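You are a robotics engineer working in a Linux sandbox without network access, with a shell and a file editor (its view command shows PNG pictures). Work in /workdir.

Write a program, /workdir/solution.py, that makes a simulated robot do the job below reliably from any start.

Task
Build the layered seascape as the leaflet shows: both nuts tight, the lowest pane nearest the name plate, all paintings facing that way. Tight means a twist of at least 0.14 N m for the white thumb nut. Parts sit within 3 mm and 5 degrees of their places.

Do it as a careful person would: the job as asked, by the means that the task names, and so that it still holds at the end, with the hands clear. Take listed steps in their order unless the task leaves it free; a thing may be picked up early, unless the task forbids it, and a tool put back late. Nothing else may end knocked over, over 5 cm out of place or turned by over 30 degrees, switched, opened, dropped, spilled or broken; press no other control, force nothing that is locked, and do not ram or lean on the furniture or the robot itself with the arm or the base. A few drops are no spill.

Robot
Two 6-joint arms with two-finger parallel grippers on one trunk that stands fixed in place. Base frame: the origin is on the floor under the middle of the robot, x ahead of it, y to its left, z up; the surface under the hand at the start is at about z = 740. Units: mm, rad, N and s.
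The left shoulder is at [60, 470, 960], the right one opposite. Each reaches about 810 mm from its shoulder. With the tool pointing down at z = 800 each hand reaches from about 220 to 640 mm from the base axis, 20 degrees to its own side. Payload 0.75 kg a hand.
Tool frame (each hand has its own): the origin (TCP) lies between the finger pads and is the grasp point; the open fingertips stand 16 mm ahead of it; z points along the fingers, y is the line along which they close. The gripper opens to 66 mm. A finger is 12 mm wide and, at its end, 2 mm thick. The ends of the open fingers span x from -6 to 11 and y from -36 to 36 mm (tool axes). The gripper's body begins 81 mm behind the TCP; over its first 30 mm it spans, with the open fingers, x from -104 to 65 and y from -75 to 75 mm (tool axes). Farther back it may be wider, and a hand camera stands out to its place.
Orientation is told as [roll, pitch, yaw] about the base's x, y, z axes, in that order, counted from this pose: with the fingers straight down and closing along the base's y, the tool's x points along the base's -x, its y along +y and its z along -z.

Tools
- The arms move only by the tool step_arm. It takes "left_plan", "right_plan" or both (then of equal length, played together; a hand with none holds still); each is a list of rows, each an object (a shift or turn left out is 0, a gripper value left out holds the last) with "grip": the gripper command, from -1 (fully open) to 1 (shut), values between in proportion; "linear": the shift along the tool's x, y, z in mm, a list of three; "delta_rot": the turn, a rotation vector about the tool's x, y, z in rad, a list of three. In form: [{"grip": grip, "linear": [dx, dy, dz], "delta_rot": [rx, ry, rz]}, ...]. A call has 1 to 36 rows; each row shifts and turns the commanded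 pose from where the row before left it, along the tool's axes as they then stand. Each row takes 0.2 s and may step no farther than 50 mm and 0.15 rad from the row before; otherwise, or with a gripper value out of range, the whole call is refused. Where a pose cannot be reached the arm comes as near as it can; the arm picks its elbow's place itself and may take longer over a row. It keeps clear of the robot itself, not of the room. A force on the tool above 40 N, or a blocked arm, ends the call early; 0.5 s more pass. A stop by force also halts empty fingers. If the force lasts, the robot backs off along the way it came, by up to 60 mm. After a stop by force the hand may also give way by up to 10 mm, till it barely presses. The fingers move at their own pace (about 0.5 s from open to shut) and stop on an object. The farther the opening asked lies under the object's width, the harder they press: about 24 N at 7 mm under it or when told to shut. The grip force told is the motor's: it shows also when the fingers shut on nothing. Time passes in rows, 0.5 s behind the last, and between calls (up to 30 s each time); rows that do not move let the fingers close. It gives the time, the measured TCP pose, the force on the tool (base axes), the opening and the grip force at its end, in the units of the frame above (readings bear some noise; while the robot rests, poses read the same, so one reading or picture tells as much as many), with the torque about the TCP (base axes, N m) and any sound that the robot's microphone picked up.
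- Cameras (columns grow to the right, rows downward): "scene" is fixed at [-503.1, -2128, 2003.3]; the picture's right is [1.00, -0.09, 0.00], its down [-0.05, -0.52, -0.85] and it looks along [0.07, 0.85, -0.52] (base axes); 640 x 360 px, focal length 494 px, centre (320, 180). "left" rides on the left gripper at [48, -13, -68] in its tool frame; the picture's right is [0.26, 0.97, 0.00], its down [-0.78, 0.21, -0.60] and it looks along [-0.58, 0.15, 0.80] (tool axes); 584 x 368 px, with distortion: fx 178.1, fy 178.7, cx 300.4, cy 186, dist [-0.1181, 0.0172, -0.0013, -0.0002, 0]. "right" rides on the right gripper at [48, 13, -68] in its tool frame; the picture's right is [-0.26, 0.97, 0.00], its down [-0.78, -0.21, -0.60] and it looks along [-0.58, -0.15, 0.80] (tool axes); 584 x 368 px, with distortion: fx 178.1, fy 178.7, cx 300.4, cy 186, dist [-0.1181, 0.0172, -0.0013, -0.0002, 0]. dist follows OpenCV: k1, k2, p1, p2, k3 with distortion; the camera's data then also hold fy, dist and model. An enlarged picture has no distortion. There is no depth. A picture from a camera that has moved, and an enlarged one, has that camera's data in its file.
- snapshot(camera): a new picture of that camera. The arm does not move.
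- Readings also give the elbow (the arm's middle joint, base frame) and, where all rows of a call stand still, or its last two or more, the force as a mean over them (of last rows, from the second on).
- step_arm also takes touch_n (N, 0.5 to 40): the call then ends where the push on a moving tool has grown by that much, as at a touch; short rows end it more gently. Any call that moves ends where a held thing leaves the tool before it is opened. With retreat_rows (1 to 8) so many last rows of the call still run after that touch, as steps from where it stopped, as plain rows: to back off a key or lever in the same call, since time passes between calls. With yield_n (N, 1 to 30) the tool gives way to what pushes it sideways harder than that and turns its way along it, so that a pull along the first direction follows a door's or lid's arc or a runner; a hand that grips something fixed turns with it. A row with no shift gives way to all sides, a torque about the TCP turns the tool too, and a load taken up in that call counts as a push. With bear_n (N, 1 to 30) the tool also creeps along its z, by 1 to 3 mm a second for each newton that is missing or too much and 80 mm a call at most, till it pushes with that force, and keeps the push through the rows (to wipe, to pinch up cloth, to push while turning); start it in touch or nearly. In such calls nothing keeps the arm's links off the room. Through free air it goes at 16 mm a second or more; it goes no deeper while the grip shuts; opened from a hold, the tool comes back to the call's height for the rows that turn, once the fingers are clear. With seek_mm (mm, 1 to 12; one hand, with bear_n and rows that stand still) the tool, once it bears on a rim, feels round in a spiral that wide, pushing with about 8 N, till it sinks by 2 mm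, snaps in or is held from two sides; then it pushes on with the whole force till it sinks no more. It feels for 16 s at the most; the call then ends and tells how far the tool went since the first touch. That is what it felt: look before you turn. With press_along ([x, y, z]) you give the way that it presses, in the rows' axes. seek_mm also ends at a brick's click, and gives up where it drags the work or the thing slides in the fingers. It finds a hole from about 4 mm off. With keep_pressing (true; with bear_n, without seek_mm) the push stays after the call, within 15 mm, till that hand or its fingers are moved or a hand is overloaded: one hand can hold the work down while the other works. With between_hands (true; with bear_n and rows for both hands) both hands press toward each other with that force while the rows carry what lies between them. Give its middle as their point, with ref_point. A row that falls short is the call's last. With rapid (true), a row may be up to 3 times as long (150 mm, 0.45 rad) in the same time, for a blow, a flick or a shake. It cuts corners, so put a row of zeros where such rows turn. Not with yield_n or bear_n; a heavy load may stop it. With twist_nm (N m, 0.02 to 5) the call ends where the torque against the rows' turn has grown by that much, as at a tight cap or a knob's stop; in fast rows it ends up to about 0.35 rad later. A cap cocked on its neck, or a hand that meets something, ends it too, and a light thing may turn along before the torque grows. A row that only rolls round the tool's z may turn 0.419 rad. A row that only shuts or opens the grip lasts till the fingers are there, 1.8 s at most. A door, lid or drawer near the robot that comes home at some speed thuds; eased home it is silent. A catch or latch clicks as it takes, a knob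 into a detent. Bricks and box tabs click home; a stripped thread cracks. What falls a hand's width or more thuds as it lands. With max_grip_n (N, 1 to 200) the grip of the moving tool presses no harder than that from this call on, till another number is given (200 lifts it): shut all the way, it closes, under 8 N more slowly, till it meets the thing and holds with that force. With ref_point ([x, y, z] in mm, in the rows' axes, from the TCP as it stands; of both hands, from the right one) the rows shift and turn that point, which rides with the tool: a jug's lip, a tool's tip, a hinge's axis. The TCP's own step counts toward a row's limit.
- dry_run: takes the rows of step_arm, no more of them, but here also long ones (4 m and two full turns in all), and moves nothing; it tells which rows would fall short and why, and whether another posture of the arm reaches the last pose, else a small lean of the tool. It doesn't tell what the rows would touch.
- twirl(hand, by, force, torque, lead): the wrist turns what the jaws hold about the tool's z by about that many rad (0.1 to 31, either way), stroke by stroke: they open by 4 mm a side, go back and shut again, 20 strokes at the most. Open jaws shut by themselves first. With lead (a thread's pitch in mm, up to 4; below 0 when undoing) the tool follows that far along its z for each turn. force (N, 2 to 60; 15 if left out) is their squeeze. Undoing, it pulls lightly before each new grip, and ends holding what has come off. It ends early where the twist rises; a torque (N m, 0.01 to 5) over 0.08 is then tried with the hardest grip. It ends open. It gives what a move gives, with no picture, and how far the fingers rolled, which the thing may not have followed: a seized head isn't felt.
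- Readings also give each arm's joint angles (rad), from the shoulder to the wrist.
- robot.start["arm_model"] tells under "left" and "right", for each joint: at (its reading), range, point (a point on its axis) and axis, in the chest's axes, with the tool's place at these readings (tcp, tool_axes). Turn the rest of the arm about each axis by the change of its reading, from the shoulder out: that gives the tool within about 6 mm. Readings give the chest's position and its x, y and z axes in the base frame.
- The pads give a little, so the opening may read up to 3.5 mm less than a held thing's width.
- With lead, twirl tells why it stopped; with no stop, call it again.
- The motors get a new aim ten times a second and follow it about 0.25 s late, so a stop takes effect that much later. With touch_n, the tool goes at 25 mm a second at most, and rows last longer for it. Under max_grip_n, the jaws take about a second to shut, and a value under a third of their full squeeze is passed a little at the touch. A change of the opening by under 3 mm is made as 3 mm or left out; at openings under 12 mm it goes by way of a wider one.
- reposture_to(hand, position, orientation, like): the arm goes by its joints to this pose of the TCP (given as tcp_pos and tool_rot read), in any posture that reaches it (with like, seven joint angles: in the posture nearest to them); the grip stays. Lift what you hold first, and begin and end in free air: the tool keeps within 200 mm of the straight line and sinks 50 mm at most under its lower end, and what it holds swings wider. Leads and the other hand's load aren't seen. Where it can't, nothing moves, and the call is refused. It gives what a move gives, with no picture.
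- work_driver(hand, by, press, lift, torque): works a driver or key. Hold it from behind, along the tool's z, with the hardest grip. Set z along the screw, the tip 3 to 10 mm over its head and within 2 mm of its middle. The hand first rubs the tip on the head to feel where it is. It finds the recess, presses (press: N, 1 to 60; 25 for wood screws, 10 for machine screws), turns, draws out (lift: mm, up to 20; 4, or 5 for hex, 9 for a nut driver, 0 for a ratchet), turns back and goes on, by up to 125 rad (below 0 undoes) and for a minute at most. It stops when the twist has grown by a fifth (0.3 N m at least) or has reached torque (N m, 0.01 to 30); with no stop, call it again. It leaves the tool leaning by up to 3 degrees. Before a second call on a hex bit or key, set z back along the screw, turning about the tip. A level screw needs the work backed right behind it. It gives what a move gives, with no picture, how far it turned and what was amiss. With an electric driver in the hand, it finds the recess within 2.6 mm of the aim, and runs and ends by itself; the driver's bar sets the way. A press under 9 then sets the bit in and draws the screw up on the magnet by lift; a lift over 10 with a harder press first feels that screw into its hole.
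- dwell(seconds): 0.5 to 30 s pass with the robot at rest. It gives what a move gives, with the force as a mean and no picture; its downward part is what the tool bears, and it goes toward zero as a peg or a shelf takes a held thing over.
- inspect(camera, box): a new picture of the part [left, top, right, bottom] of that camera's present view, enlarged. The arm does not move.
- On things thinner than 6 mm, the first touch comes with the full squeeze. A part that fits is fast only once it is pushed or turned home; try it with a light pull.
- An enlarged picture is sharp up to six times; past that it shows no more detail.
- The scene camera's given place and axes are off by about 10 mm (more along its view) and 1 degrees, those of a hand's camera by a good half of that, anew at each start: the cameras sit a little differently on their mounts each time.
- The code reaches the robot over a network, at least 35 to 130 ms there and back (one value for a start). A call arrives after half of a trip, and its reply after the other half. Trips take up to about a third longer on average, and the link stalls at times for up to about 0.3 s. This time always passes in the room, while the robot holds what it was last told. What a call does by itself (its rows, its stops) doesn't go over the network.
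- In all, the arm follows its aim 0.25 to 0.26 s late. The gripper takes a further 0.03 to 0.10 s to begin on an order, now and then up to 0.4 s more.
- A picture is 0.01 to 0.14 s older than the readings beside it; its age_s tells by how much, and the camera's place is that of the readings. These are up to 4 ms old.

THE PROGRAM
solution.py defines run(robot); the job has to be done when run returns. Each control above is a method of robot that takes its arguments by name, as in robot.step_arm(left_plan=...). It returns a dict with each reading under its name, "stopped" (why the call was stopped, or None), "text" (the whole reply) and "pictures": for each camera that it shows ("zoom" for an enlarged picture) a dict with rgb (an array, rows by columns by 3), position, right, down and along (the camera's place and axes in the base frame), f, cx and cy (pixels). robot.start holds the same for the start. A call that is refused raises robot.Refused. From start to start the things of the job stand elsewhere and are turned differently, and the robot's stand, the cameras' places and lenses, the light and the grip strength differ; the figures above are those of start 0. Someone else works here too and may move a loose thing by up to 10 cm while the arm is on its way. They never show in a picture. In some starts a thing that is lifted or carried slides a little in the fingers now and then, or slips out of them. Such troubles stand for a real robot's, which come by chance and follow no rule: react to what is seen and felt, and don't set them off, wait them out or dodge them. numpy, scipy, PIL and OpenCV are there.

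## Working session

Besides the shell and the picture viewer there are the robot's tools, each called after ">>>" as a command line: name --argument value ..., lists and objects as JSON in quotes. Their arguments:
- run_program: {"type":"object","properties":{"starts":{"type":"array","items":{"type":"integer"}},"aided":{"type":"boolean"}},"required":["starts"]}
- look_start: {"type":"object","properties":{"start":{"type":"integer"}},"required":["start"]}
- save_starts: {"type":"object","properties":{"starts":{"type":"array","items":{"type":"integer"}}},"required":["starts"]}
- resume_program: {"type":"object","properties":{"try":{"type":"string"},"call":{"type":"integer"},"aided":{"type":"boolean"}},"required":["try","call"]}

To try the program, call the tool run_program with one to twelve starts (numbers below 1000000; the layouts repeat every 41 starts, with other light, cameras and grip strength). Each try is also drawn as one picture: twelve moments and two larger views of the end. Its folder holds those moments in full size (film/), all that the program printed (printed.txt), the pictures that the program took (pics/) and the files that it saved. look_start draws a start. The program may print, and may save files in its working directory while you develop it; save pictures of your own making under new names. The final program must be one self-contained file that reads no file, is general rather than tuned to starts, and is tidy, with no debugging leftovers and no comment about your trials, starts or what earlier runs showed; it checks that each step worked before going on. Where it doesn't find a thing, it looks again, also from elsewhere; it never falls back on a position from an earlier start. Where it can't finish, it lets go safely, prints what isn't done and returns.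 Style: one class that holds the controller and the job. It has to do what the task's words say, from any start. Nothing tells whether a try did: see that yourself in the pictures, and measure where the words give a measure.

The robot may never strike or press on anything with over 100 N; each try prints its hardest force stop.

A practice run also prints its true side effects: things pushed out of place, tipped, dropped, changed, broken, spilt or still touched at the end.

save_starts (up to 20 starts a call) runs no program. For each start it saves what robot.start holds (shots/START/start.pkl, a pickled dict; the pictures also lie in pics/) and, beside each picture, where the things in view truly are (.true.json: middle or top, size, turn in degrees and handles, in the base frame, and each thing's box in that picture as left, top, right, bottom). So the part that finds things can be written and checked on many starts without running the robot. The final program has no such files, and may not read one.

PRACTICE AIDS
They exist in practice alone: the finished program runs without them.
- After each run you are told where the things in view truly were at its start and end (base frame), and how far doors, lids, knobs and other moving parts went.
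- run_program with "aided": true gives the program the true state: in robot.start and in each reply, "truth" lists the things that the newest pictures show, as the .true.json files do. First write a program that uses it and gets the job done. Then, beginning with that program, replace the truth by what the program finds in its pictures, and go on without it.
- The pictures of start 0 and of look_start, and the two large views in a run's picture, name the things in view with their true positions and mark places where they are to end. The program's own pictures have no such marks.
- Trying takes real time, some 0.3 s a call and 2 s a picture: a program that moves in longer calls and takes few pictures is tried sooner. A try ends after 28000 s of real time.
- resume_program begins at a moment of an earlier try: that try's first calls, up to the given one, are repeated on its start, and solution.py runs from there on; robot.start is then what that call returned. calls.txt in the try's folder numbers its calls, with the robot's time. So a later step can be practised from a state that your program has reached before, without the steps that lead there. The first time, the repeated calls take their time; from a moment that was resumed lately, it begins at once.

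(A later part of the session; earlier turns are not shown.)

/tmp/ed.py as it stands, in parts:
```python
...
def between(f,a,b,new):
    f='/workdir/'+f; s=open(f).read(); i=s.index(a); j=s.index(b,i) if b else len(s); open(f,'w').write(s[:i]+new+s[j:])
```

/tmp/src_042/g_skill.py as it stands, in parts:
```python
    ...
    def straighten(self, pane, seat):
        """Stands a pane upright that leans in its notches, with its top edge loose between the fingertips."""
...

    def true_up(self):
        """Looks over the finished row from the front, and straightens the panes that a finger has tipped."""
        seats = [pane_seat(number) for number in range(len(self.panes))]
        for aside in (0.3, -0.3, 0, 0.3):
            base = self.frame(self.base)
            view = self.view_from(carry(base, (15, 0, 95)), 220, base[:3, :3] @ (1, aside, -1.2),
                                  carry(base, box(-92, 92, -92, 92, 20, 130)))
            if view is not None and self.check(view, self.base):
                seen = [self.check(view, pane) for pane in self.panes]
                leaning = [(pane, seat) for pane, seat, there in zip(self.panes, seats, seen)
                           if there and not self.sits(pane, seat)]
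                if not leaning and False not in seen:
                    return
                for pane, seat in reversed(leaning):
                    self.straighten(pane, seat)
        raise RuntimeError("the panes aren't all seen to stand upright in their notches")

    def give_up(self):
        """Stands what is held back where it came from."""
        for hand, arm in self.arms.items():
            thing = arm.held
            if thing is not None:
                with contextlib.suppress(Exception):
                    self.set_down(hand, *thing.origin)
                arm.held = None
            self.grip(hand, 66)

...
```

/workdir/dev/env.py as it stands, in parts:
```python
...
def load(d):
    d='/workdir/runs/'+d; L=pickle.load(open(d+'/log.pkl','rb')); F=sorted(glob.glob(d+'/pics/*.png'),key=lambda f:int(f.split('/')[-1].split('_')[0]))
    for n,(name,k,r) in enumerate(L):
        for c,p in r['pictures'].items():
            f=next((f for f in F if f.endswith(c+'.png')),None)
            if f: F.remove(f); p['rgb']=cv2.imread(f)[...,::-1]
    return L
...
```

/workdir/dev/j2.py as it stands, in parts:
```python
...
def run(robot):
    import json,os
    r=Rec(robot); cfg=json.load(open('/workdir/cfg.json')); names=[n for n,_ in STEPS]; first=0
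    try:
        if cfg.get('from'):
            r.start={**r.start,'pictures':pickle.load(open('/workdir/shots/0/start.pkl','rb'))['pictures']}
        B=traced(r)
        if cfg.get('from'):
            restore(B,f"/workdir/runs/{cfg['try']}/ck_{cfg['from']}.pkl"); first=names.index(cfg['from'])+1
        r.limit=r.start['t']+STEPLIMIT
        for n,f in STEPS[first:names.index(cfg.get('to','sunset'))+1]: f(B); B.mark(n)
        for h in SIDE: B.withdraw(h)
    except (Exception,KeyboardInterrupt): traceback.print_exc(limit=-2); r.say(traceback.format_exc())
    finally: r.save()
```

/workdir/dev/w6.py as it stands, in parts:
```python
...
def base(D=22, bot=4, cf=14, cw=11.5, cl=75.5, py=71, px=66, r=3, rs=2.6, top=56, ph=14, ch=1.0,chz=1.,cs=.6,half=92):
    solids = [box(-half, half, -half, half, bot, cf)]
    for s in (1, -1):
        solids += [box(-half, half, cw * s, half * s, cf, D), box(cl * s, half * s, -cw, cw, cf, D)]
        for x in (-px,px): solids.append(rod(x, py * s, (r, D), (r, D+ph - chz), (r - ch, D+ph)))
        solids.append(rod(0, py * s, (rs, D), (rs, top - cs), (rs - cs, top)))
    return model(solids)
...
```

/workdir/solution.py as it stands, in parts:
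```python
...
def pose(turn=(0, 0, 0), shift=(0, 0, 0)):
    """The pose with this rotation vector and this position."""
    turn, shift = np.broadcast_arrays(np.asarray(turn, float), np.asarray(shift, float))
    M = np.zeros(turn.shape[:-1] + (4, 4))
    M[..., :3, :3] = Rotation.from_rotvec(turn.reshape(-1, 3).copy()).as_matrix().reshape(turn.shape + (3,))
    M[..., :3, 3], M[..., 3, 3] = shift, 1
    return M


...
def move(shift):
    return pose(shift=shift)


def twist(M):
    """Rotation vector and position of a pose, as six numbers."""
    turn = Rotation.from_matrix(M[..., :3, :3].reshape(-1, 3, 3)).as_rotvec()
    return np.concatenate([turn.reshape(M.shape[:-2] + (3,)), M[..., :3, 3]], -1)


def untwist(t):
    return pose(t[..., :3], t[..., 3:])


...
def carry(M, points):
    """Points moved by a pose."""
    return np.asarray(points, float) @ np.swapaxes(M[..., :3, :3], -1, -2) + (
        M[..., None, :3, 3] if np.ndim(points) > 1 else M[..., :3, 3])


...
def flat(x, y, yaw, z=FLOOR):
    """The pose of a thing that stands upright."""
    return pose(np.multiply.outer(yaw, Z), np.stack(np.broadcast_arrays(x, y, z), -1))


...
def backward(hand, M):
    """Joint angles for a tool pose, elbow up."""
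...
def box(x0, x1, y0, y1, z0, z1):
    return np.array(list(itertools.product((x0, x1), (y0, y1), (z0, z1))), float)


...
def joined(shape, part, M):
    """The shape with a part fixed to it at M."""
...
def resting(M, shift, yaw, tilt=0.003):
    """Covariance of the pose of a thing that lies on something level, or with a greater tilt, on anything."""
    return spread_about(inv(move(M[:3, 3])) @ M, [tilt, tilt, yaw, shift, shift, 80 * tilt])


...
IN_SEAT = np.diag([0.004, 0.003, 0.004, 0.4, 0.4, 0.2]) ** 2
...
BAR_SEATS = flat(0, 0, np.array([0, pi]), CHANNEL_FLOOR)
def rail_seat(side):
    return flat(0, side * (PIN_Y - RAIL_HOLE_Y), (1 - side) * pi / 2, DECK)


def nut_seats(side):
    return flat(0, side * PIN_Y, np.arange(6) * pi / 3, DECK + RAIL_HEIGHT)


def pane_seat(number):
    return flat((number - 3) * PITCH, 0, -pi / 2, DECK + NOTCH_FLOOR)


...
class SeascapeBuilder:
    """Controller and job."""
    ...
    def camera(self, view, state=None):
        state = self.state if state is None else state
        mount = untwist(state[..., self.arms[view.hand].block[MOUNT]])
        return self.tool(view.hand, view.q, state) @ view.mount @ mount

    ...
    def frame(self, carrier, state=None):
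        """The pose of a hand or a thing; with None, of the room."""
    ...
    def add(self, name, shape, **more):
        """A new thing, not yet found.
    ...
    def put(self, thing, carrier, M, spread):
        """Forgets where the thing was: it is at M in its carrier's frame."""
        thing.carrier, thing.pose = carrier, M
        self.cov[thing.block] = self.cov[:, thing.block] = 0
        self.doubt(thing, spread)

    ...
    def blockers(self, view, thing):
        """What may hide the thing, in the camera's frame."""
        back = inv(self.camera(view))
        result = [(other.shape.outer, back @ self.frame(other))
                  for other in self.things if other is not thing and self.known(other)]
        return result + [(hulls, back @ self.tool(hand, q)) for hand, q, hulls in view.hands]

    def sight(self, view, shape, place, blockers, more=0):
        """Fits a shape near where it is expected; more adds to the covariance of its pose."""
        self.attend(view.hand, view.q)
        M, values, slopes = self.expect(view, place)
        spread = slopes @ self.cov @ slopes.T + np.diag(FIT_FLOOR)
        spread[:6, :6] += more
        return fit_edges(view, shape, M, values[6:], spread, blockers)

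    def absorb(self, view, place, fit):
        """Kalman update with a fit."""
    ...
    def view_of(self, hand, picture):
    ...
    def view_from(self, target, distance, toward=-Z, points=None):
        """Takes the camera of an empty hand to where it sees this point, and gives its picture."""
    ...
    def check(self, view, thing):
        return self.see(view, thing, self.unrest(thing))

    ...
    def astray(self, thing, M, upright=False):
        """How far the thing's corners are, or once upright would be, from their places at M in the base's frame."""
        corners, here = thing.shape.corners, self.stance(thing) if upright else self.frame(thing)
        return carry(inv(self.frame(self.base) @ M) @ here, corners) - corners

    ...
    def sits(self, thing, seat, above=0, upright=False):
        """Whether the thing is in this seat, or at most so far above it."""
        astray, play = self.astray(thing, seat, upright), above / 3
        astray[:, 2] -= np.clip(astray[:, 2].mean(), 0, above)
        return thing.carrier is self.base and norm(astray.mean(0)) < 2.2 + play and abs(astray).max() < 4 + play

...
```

View /tmp/m506.png

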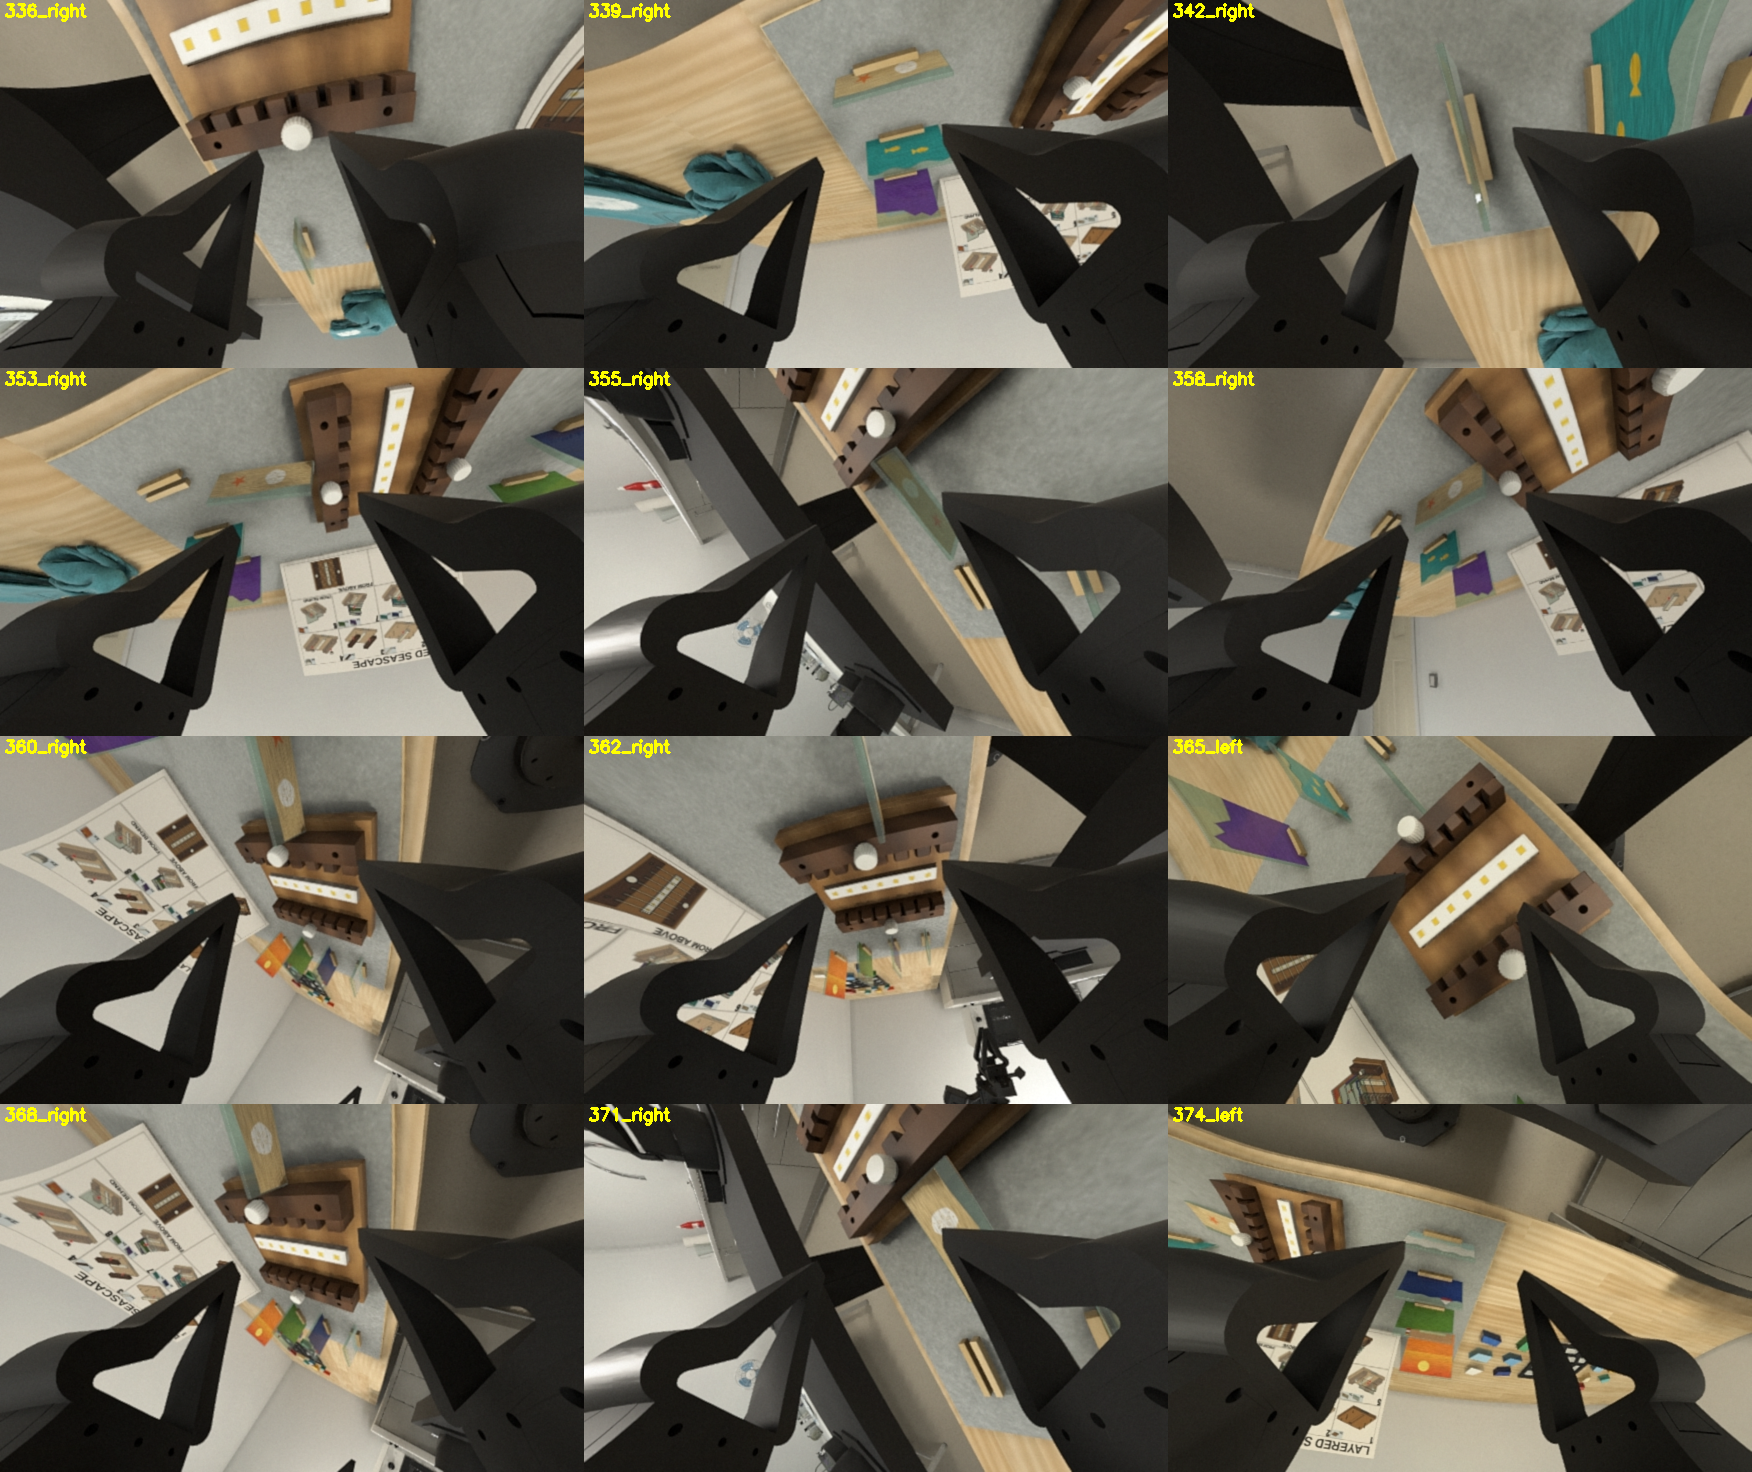

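View /tmp/m515.png

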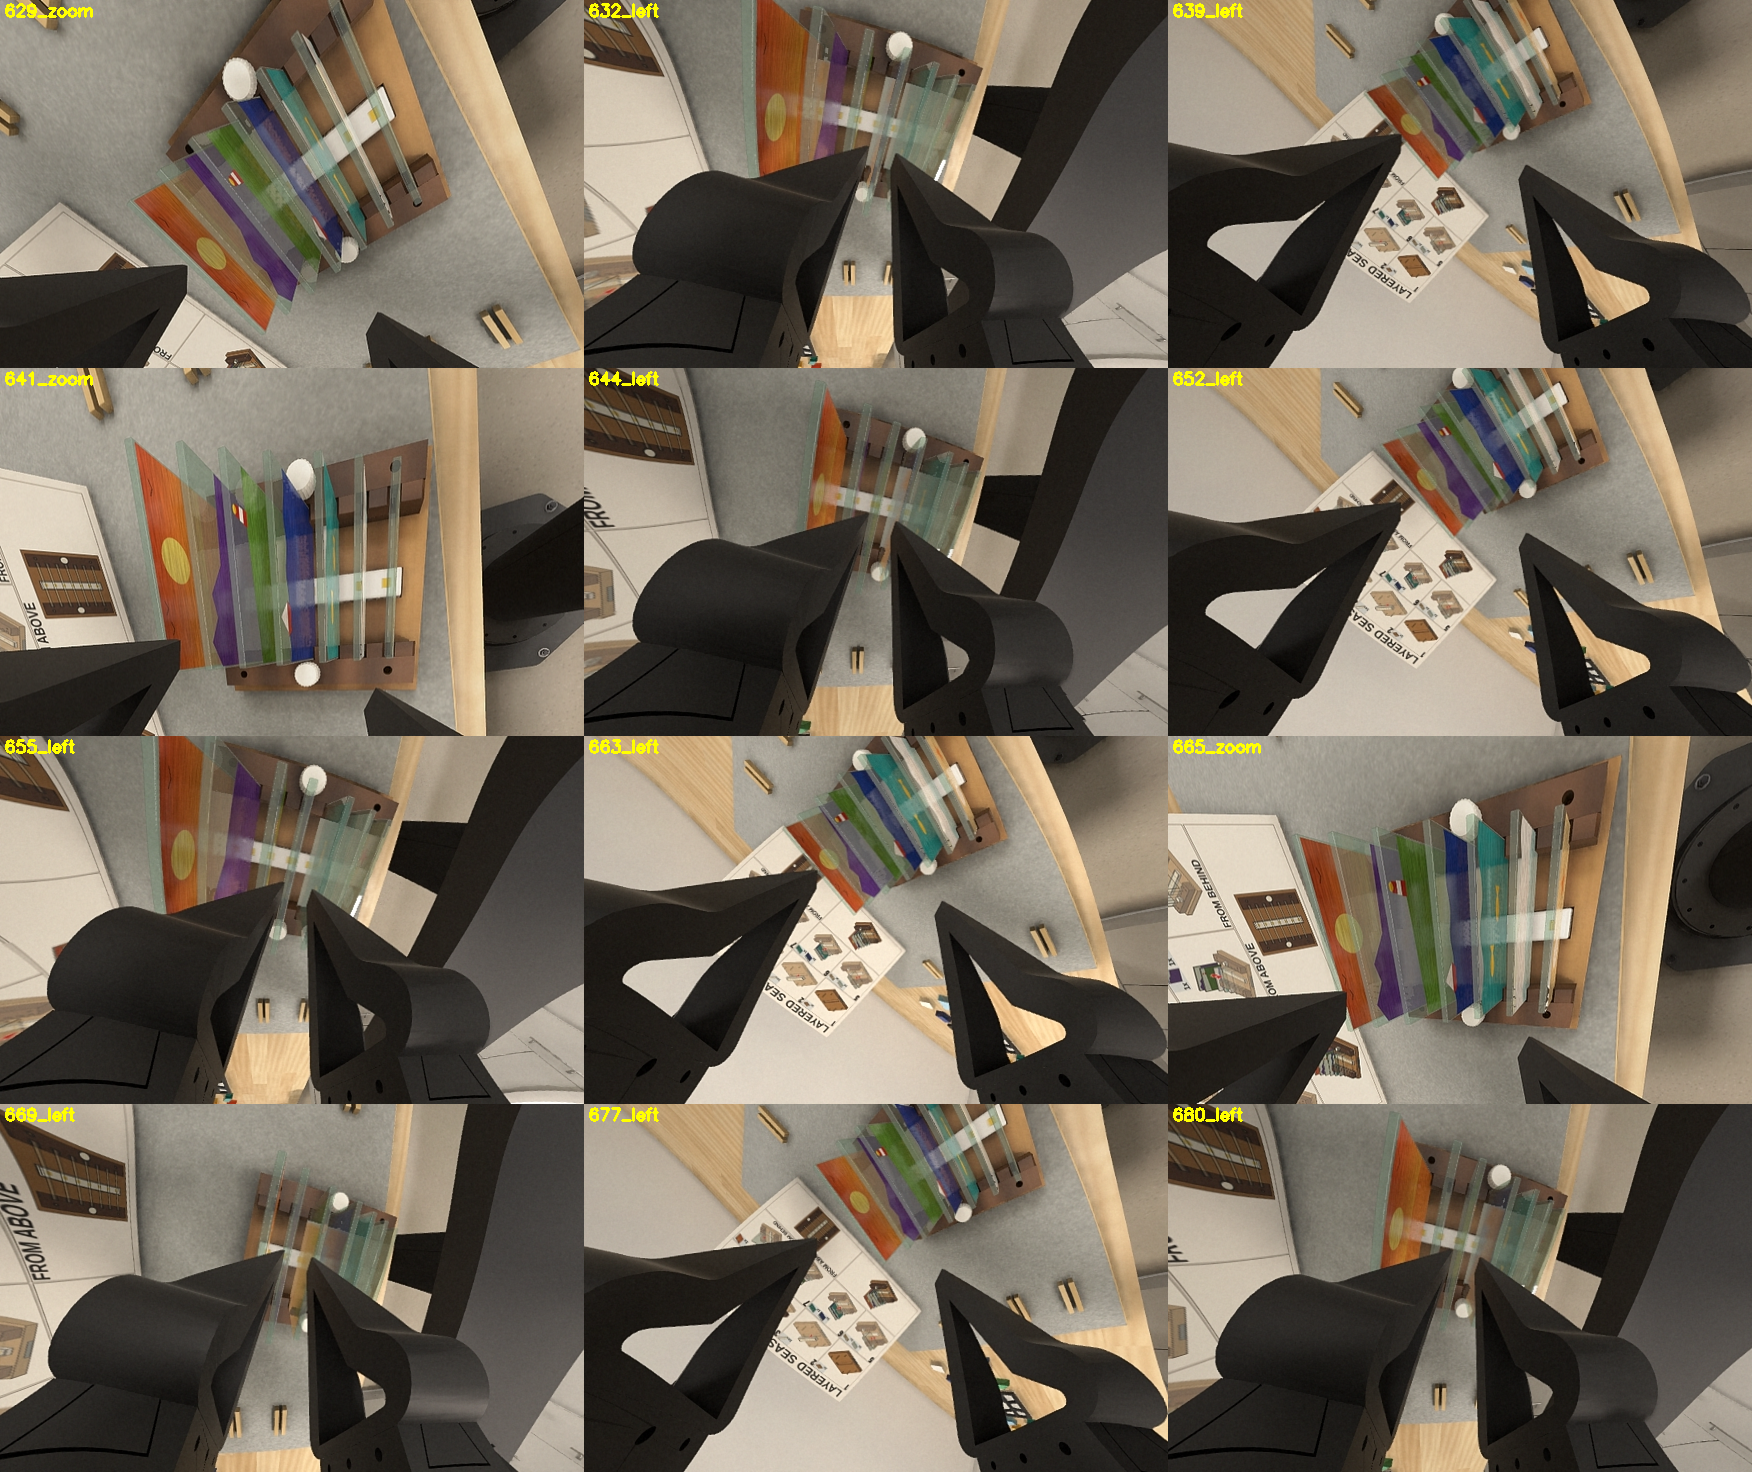

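```bash
cd /workdir; grep -c "STRAIGHTEN [a-z]" runs/03[0-9]_*/log.txt runs/041*/log.txt 2>/dev/null | grep -v ":0"; cat > /tmp/t42.py <<'E'
exec(open('/workdir/solution.py').read())
import json,pickle,sys
class R: pass
r=R(); r.start=pickle.load(open('/workdir/shots/0/start.pkl','rb'))
def run1(name):
    B=SeascapeBuilder(r)
    j=json.load(open(f'/workdir/runs/042_start515/pics/{name}.json')); j['rgb']=cv2.imread(f'/workdir/runs/042_start515/pics/{name}.png')[...,::-1]
    axes=np.eye(4); axes[:3]=np.array([j[k] for k in("right","down","along","position")]).T
    hand='left' if 'left' in name or 'left' in str(j.get('camera',j.get('of',''))) or 1 else 'right'
    T=untwist(twist(axes))@inv(B.arms[hand].wide.mount)
    B.arms[hand].q=B.arms[hand].slack_at=backward(hand,T)
    v=B.view_of(hand,j); v.mount=B.arms[hand].wide.mount
    for side in(1,-1): B.base.shape=joined(B.base.shape,B.rails[0].shape,rail_seat(side))
    B.base.least_share=0.52
    M=flat(391,22,radians(-7.3)); B.put(B.base,None,M,resting(M,3,0.02))
    B.put(B.bar,B.base,BAR_SEATS[0],0)
    for n,s in zip(B.nuts,(1,-1)): B.put(n,B.base,nut_seats(s)[0],0)
    for k,p in enumerate(B.panes): B.put(p,B.base,pane_seat(k),IN_SEAT)
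    best=None
    for dx in(0,-15,15):
      for dy in (0,-15,15):
        G=move((dx,dy,0))@M; B.base.pose=G
        for _ in range(2):
            f=B.sight(v,B.base.shape,lambda _:G,B.blockers(v,B.base),resting(G,8,0.1,0.03))
            if f is None: break
            G=B.camera(v)@f.pose; B.base.pose=G
            if best is None or f.share>best.share: best=f
    B.base.pose=M; B.absorb(v,functools.partial(B.frame,B.base),best); ok=B.check(v,B.base)
    out=[]
    for k,p in enumerate(B.panes):
        s=B.check(v,p); a=B.astray(p,pane_seat(k)); out.append(f"{p.name[:4]}:{str(s)[0]} {a.mean(0).round(1)} {abs(a).max():.1f}{'' if B.sits(p,pane_seat(k)) else '!'}")
    print(name,round(best.share,2),ok,' '.join(out),flush=True)
for n in sys.argv[1:]: run1(n)
E
export OMP_NUM_THREADS=1; (timeout 60 python3 /tmp/t42.py 629_zoom 641_zoom 639_left 652_left 663_left) & (timeout 60 python3 /tmp/t42.py 665_zoom 690_zoom 677_left 688_left 701_left 713_left); wait
```

```text
runs/030_start288/log.txt:1
runs/030_start303/log.txt:1
runs/031_start338/log.txt:1
runs/035_start371/log.txt:3
runs/038_start481/log.txt:1
runs/038_start493/log.txt:1
runs/039_start492/log.txt:3
runs/041_start492/log.txt:1
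629_zoom 0.85 True sand:N [-0.  0.  0.] 0.0 surf:N [ 0.  0. -0.] 0.0 wave:N [0. 0. 0.] 0.0 boat:N [0. 0. 0.] 0.0 ligh:T [ 0.4 -0.1  0. ] 0.5 hill:T [ 0.4 -0.1  0. ] 0.5 suns:T [ 0.3 -0.1  0. ] 0.4
665_zoom 0.83 True sand:N [ 0. -0.  0.] 0.0 surf:N [ 0. -0.  0.] 0.0 wave:T [ 0.2 -0.1 -0. ] 0.3 boat:T [ 0.3 -0.1  0. ] 0.3 ligh:T [ 0.3  2.6 -0.1] 5.5! hill:T [ 0.4  2.9 -0. ] 6.0! suns:T [ 0.2 -0.   0. ] 0.3
641_zoom 0.82 True sand:N [-0.  0.  0.] 0.0 surf:N [-0.  0. -0.] 0.0 wave:N [-0.  0. -0.] 0.0 boat:T [-0.2  2.1 -0. ] 4.6! ligh:T [-0.3  1.8 -0. ] 4.3! hill:T [-0.  0.  0.] 0.4 suns:T [-0.  -0.1  0.1] 0.3
690_zoom 0.87 True sand:N [ 0. -0.  0.] 0.0 surf:N [0. 0. 0.] 0.0 wave:T [ 0.4 -0.2  0. ] 0.5 boat:T [ 0.6 -0.3 -0. ] 0.7 ligh:T [ 0.5 -0.2 -0. ] 0.6 hill:T [ 0.7  2.7 -0. ] 5.7! suns:T [ 0.5  3.2 -0. ] 6.7!
639_left 0.82 True sand:N [-0.  0.  0.] 0.0 surf:N [-0.  0.  0.] 0.0 wave:T [0.1 0.1 0. ] 0.2 boat:T [ 0.1  2.2 -0. ] 4.7! ligh:T [ 0.1  1.8 -0.1] 3.8 hill:T [ 0.1 -0.1 -0. ] 0.2 suns:T [ 0.  -0.2 -0. ] 0.3
677_left 0.77 True sand:N [-0.  0.  0.] 0.0 surf:N [0. 0. 0.] 0.0 wave:N [ 0. -0.  0.] 0.0 boat:N [-0.  0.  0.] 0.0 ligh:T [-0.   2.2 -0.1] 4.7! hill:T [ 0.  -0.4 -0. ] 0.6 suns:T [ 0.   2.7 -0.1] 5.8!
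652_left 0.81 True sand:N [0. 0. 0.] 0.0 surf:N [ 0.  0. -0.] 0.0 wave:N [ 0.  0. -0.] 0.0 boat:T [0.  0.9 0.1] 1.4 ligh:T [ 0.  -1.2 -0.1] 1.9 hill:T [ 0.3  1.9 -0.1] 4.0 suns:T [ 0.1 -0.7 -0.1] 1.1
688_left 0.8 True sand:N [0. 0. 0.] 0.0 surf:N [-0.  0.  0.] 0.0 wave:N [-0.  0.  0.] 0.0 boat:T [-0.   0.1  0. ] 0.2 ligh:T [-0.1  0.2  0. ] 0.4 hill:T [ 0.1  3.2 -0.1] 6.6! suns:T [-0.   3.4 -0.1] 7.1!
663_left 0.81 True sand:T [ 0.   2.6 -0.1] 5.6! surf:T [ 0.2  0.  -0. ] 0.5 wave:T [0.1 0.  0. ] 0.1 boat:T [ 0.1 -0.1 -0. ] 0.2 ligh:T [ 0.1  2.4 -0.1] 5.0! hill:T [ 0.2  2.7 -0.1] 5.6! suns:T [ 0.  -0.2 -0. ] 0.3
701_left 0.77 True sand:N [0. 0. 0.] 0.0 surf:N [0. 0. 0.] 0.0 wave:N [0. 0. 0.] 0.0 boat:N [0. 0. 0.] 0.0 ligh:N [0. 0. 0.] 0.0 hill:T [-0.2  2.2 -0.1] 4.8! suns:T [-0.1 -0.5 -0. ] 0.8
713_left 0.78 True sand:N [ 0. -0.  0.] 0.0 surf:N [ 0. -0.  0.] 0.0 wave:N [0. 0. 0.] 0.0 boat:N [0. 0. 0.] 0.0 ligh:T [ 0.1 -0.2 -0. ] 0.4 hill:T [ 0.  -0.3 -0. ] 0.4 suns:T [ 0.   2.8 -0.1] 5.8!
```

```bash
cd /workdir; sed -i "s#042_start515#042_start{ST}#g; s#flat(391,22,radians(-7.3))#flat(BX,BY,radians(BA))#; s#^for n in sys.argv\[1:\]#ST,BX,BY,BA=map(int,sys.argv[1:5])\nfor n in sys.argv[5:]#" /tmp/t42.py; ls runs/042_start507/pics/*.png | tail -12 | xargs -n1 basename | tr '\n' ' '; tail -12 runs/042_start507/calls.txt | tr '\n' '|'; echo; export OMP_NUM_THREADS=1; timeout 60 python3 /tmp/t42.py 507 428 37 -7 $(ls runs/042_start507/pics/*zoom.png | tail -7 | xargs -n1 basename | sed 's/.png//') 2>&1 | tail
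```

```text
527_zoom.png 531_left.png 534_left.png 542_left.png 543_zoom.png 545_left.png 546_zoom.png 553_left.png 554_zoom.png 558_left.png 559_zoom.png 562_zoom.png 503 858.4 s step_arm|504 862.8 s step_arm|505 862.8 s snapshot|506 862.9 s inspect|507 864.6 s step_arm|508 865.9 s step_arm|509 866.0 s snapshot|510 866.0 s inspect|511 869.9 s step_arm|512 871.7 s step_arm|513 871.9 s inspect|514 875.9 s step_arm|
523_zoom 0.69 True sand:N [0. 0. 0.] 0.0 surf:T [0.1 0.1 0. ] 0.2 wave:T [ 0.1 -0.1  0. ] 0.2 boat:T [ 0.1 -1.2 -0.1] 1.9 ligh:T [0.1 0.4 0.1] 0.8 hill:T [0.7 0.8 0.2] 1.3 suns:F [ 0.  0. -0.] 0.0
527_zoom 0.69 True sand:N [0. 0. 0.] 0.0 surf:T [0.1 0.1 0. ] 0.3 wave:T [ 0.2 -0.1 -0. ] 0.2 boat:T [ 0.2 -1.3 -0.1] 1.9 ligh:T [0.1 0.4 0.1] 0.6 hill:T [0.2 1.4 0.2] 2.2 suns:F [0. 0. 0.] 0.0
543_zoom 0.65 False sand:N [ 0.  0. -0.] 0.0 surf:N [ 0.  0. -0.] 0.0 wave:T [-0.   0.2  0. ] 0.3 boat:F [ 0.  0. -0.] 0.0 ligh:F [ 0.  0. -0.] 0.0 hill:F [0. 0. 0.] 0.0 suns:F [0. 0. 0.] 0.0
546_zoom 0.57 False sand:N [0. 0. 0.] 0.0 surf:T [ 0.3  6.2 -0.6] 12.8! wave:T [ 0.   3.2 -0.1] 6.9! boat:F [-0.  0.  0.] 0.0 ligh:F [0. 0. 0.] 0.0 hill:F [-0.  0.  0.] 0.0 suns:F [-0.  0. -0.] 0.0
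554_zoom 0.73 True sand:N [0. 0. 0.] 0.0 surf:N [ 0.  0. -0.] 0.0 wave:N [0. 0. 0.] 0.0 boat:T [ 0.2 -3.1 -0.2] 6.7! ligh:T [ 0.2 -0.5 -0.1] 0.9 hill:T [0.2 0.5 0. ] 0.7 suns:T [-0.  -1.9 -0. ] 3.9
559_zoom 0.64 True sand:N [ 0. -0.  0.] 0.0 surf:N [-0.  0.  0.] 0.0 wave:F [-0.  0.  0.] 0.0 boat:F [-0.  0.  0.] 0.0 ligh:F [-0. -0.  0.] 0.0 hill:F [0. 0. 0.] 0.0 suns:F [-0.  0.  0.] 0.0
562_zoom 0.78 True sand:N [-0.  0.  0.] 0.0 surf:T [ 0.4  0.  -0. ] 0.5 wave:T [ 0.4 -0.2  0. ] 0.5 boat:T [ 0.4 -1.3 -0.1] 2.0 ligh:T [0.2 0.3 0. ] 0.6 hill:T [0.1 2.  0. ] 4.0! suns:T [0.1 0.1 0. ] 0.2
```

```bash
cd /workdir; python3 - <<'E'
import glob,re
from collections import Counter
c=Counter()
for f in glob.glob('runs/03[3-9]_*/log.txt')+glob.glob('runs/041*/log.txt'):
    t=open(f).read()
    if 'TRUE_UP' in t:
        s=re.findall(r'see (\w+) pane (\w+)',t[t.index('TRUE_UP'):])[:7]
        c[''.join(x[1][0] for x in s)]+=1
print(c)
exec(open('/tmp/ed.py').read())
between('src/g_skill.py','    def true_up(','    def give_up(','''    def true_up(self):
        """Looks over the finished row from the front, and straightens the panes that a finger has tipped.

        That may tip the next taller one, so the lowest comes first.
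        """
        straightened = []
        for aside in (0.3, -0.3, 0) * 5:
            base = self.frame(self.base)
            view = self.view_from(carry(base, (15, 0, 95)), 220, base[:3, :3] @ (1, aside, -1.2),
                                  carry(base, box(-92, 92, -92, 92, 20, 130)))
            if view is None or not self.check(view, self.base):
                continue
            seen = [self.check(view, pane) for pane in self.panes]
            leaning = [number for number, pane in enumerate(self.panes)
                       if seen[number] and not self.sits(pane, pane_seat(number))]
            if not leaning and False not in seen and all(seen[-2:]):
                return
            for number in leaning:
                if straightened.count(number) < 2:
                    self.straighten(self.panes[number], pane_seat(number))
                    straightened.append(number)
                    break
        raise RuntimeError("the panes aren't all seen to stand upright in their notches")

''')
E
awk 'length>120' src/*.py; cat src/*.py > solution.py; python3 - <<'E'
import solution as s, pickle, numpy as np
class R: pass
r=R(); r.start=pickle.load(open('/workdir/shots/0/start.pkl','rb'))
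for lean,stuck in (({3},None),({1,5},1),(set(),None)):
    B=s.SeascapeBuilder(r); B.put(B.base,None,s.flat(400,0,0),0); lean=set(lean); log=[]
    B.view_from=lambda *a:1; B.check=lambda v,t:True; B.sits=lambda p,seat:[q is p for q in B.panes].index(True) not in lean
    def st(p,seat):
        k=[q is p for q in B.panes].index(True); log.append(k)
        if k!=stuck: lean.discard(k)
        if k<6: lean.add(k+1)
    B.straighten=st
    try: B.true_up(); print('ok',log,lean)
    except RuntimeError as e: print(e,log,lean)
E
diff fallback_042.py solution.py | head -60
```

```text
Counter({'NNTTTTT': 37, 'NNNTTTT': 13, 'NNNTFFT': 1})
ok [3, 4, 5, 6] set()
the panes aren't all seen to stand upright in their notches [1, 1, 2, 3, 4, 5, 6] {1}
ok [] set()
2175,2177c2175,2180
<         """Looks over the finished row from the front, and straightens the panes that a finger has tipped."""
<         seats = [pane_seat(number) for number in range(len(self.panes))]
<         for aside in (0.3, -0.3, 0, 0.3):
---
>         """Looks over the finished row from the front, and straightens the panes that a finger has tipped.
> 
>         That may tip the next taller one, so the lowest comes first.
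>         """
>         straightened = []
>         for aside in (0.3, -0.3, 0) * 5:
2181,2188c2184,2195
<             if view is not None and self.check(view, self.base):
<                 seen = [self.check(view, pane) for pane in self.panes]
<                 leaning = [(pane, seat) for pane, seat, there in zip(self.panes, seats, seen)
<                            if there and not self.sits(pane, seat)]
<                 if not leaning and False not in seen:
<                     return
<                 for pane, seat in reversed(leaning):
<                     self.straighten(pane, seat)
---
>             if view is None or not self.check(view, self.base):
>                 continue
>             seen = [self.check(view, pane) for pane in self.panes]
>             leaning = [number for number, pane in enumerate(self.panes)
>                        if seen[number] and not self.sits(pane, pane_seat(number))]
>             if not leaning and False not in seen and all(seen[-2:]):
>                 return
>             for number in leaning:
>                 if straightened.count(number) < 2:
>                     self.straighten(self.panes[number], pane_seat(number))
>                     straightened.append(number)
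>                     break
```

```bash
cd /workdir; cp solution.py fallback_043.py; cp -r src /tmp/src_043; grep -n "print(" solution.py; grep -nE "open\(|pickle|json|truth" solution.py | head
```

```text
1954:                print(f"A nut is tight: the twist on it has reached {max(twists):.2f} N m.")
2222:                print(f"Stopped: {trouble}. Not done: {', '.join(name for name, _ in steps[number:])}.")
2226:            print("The seascape is built.")
```

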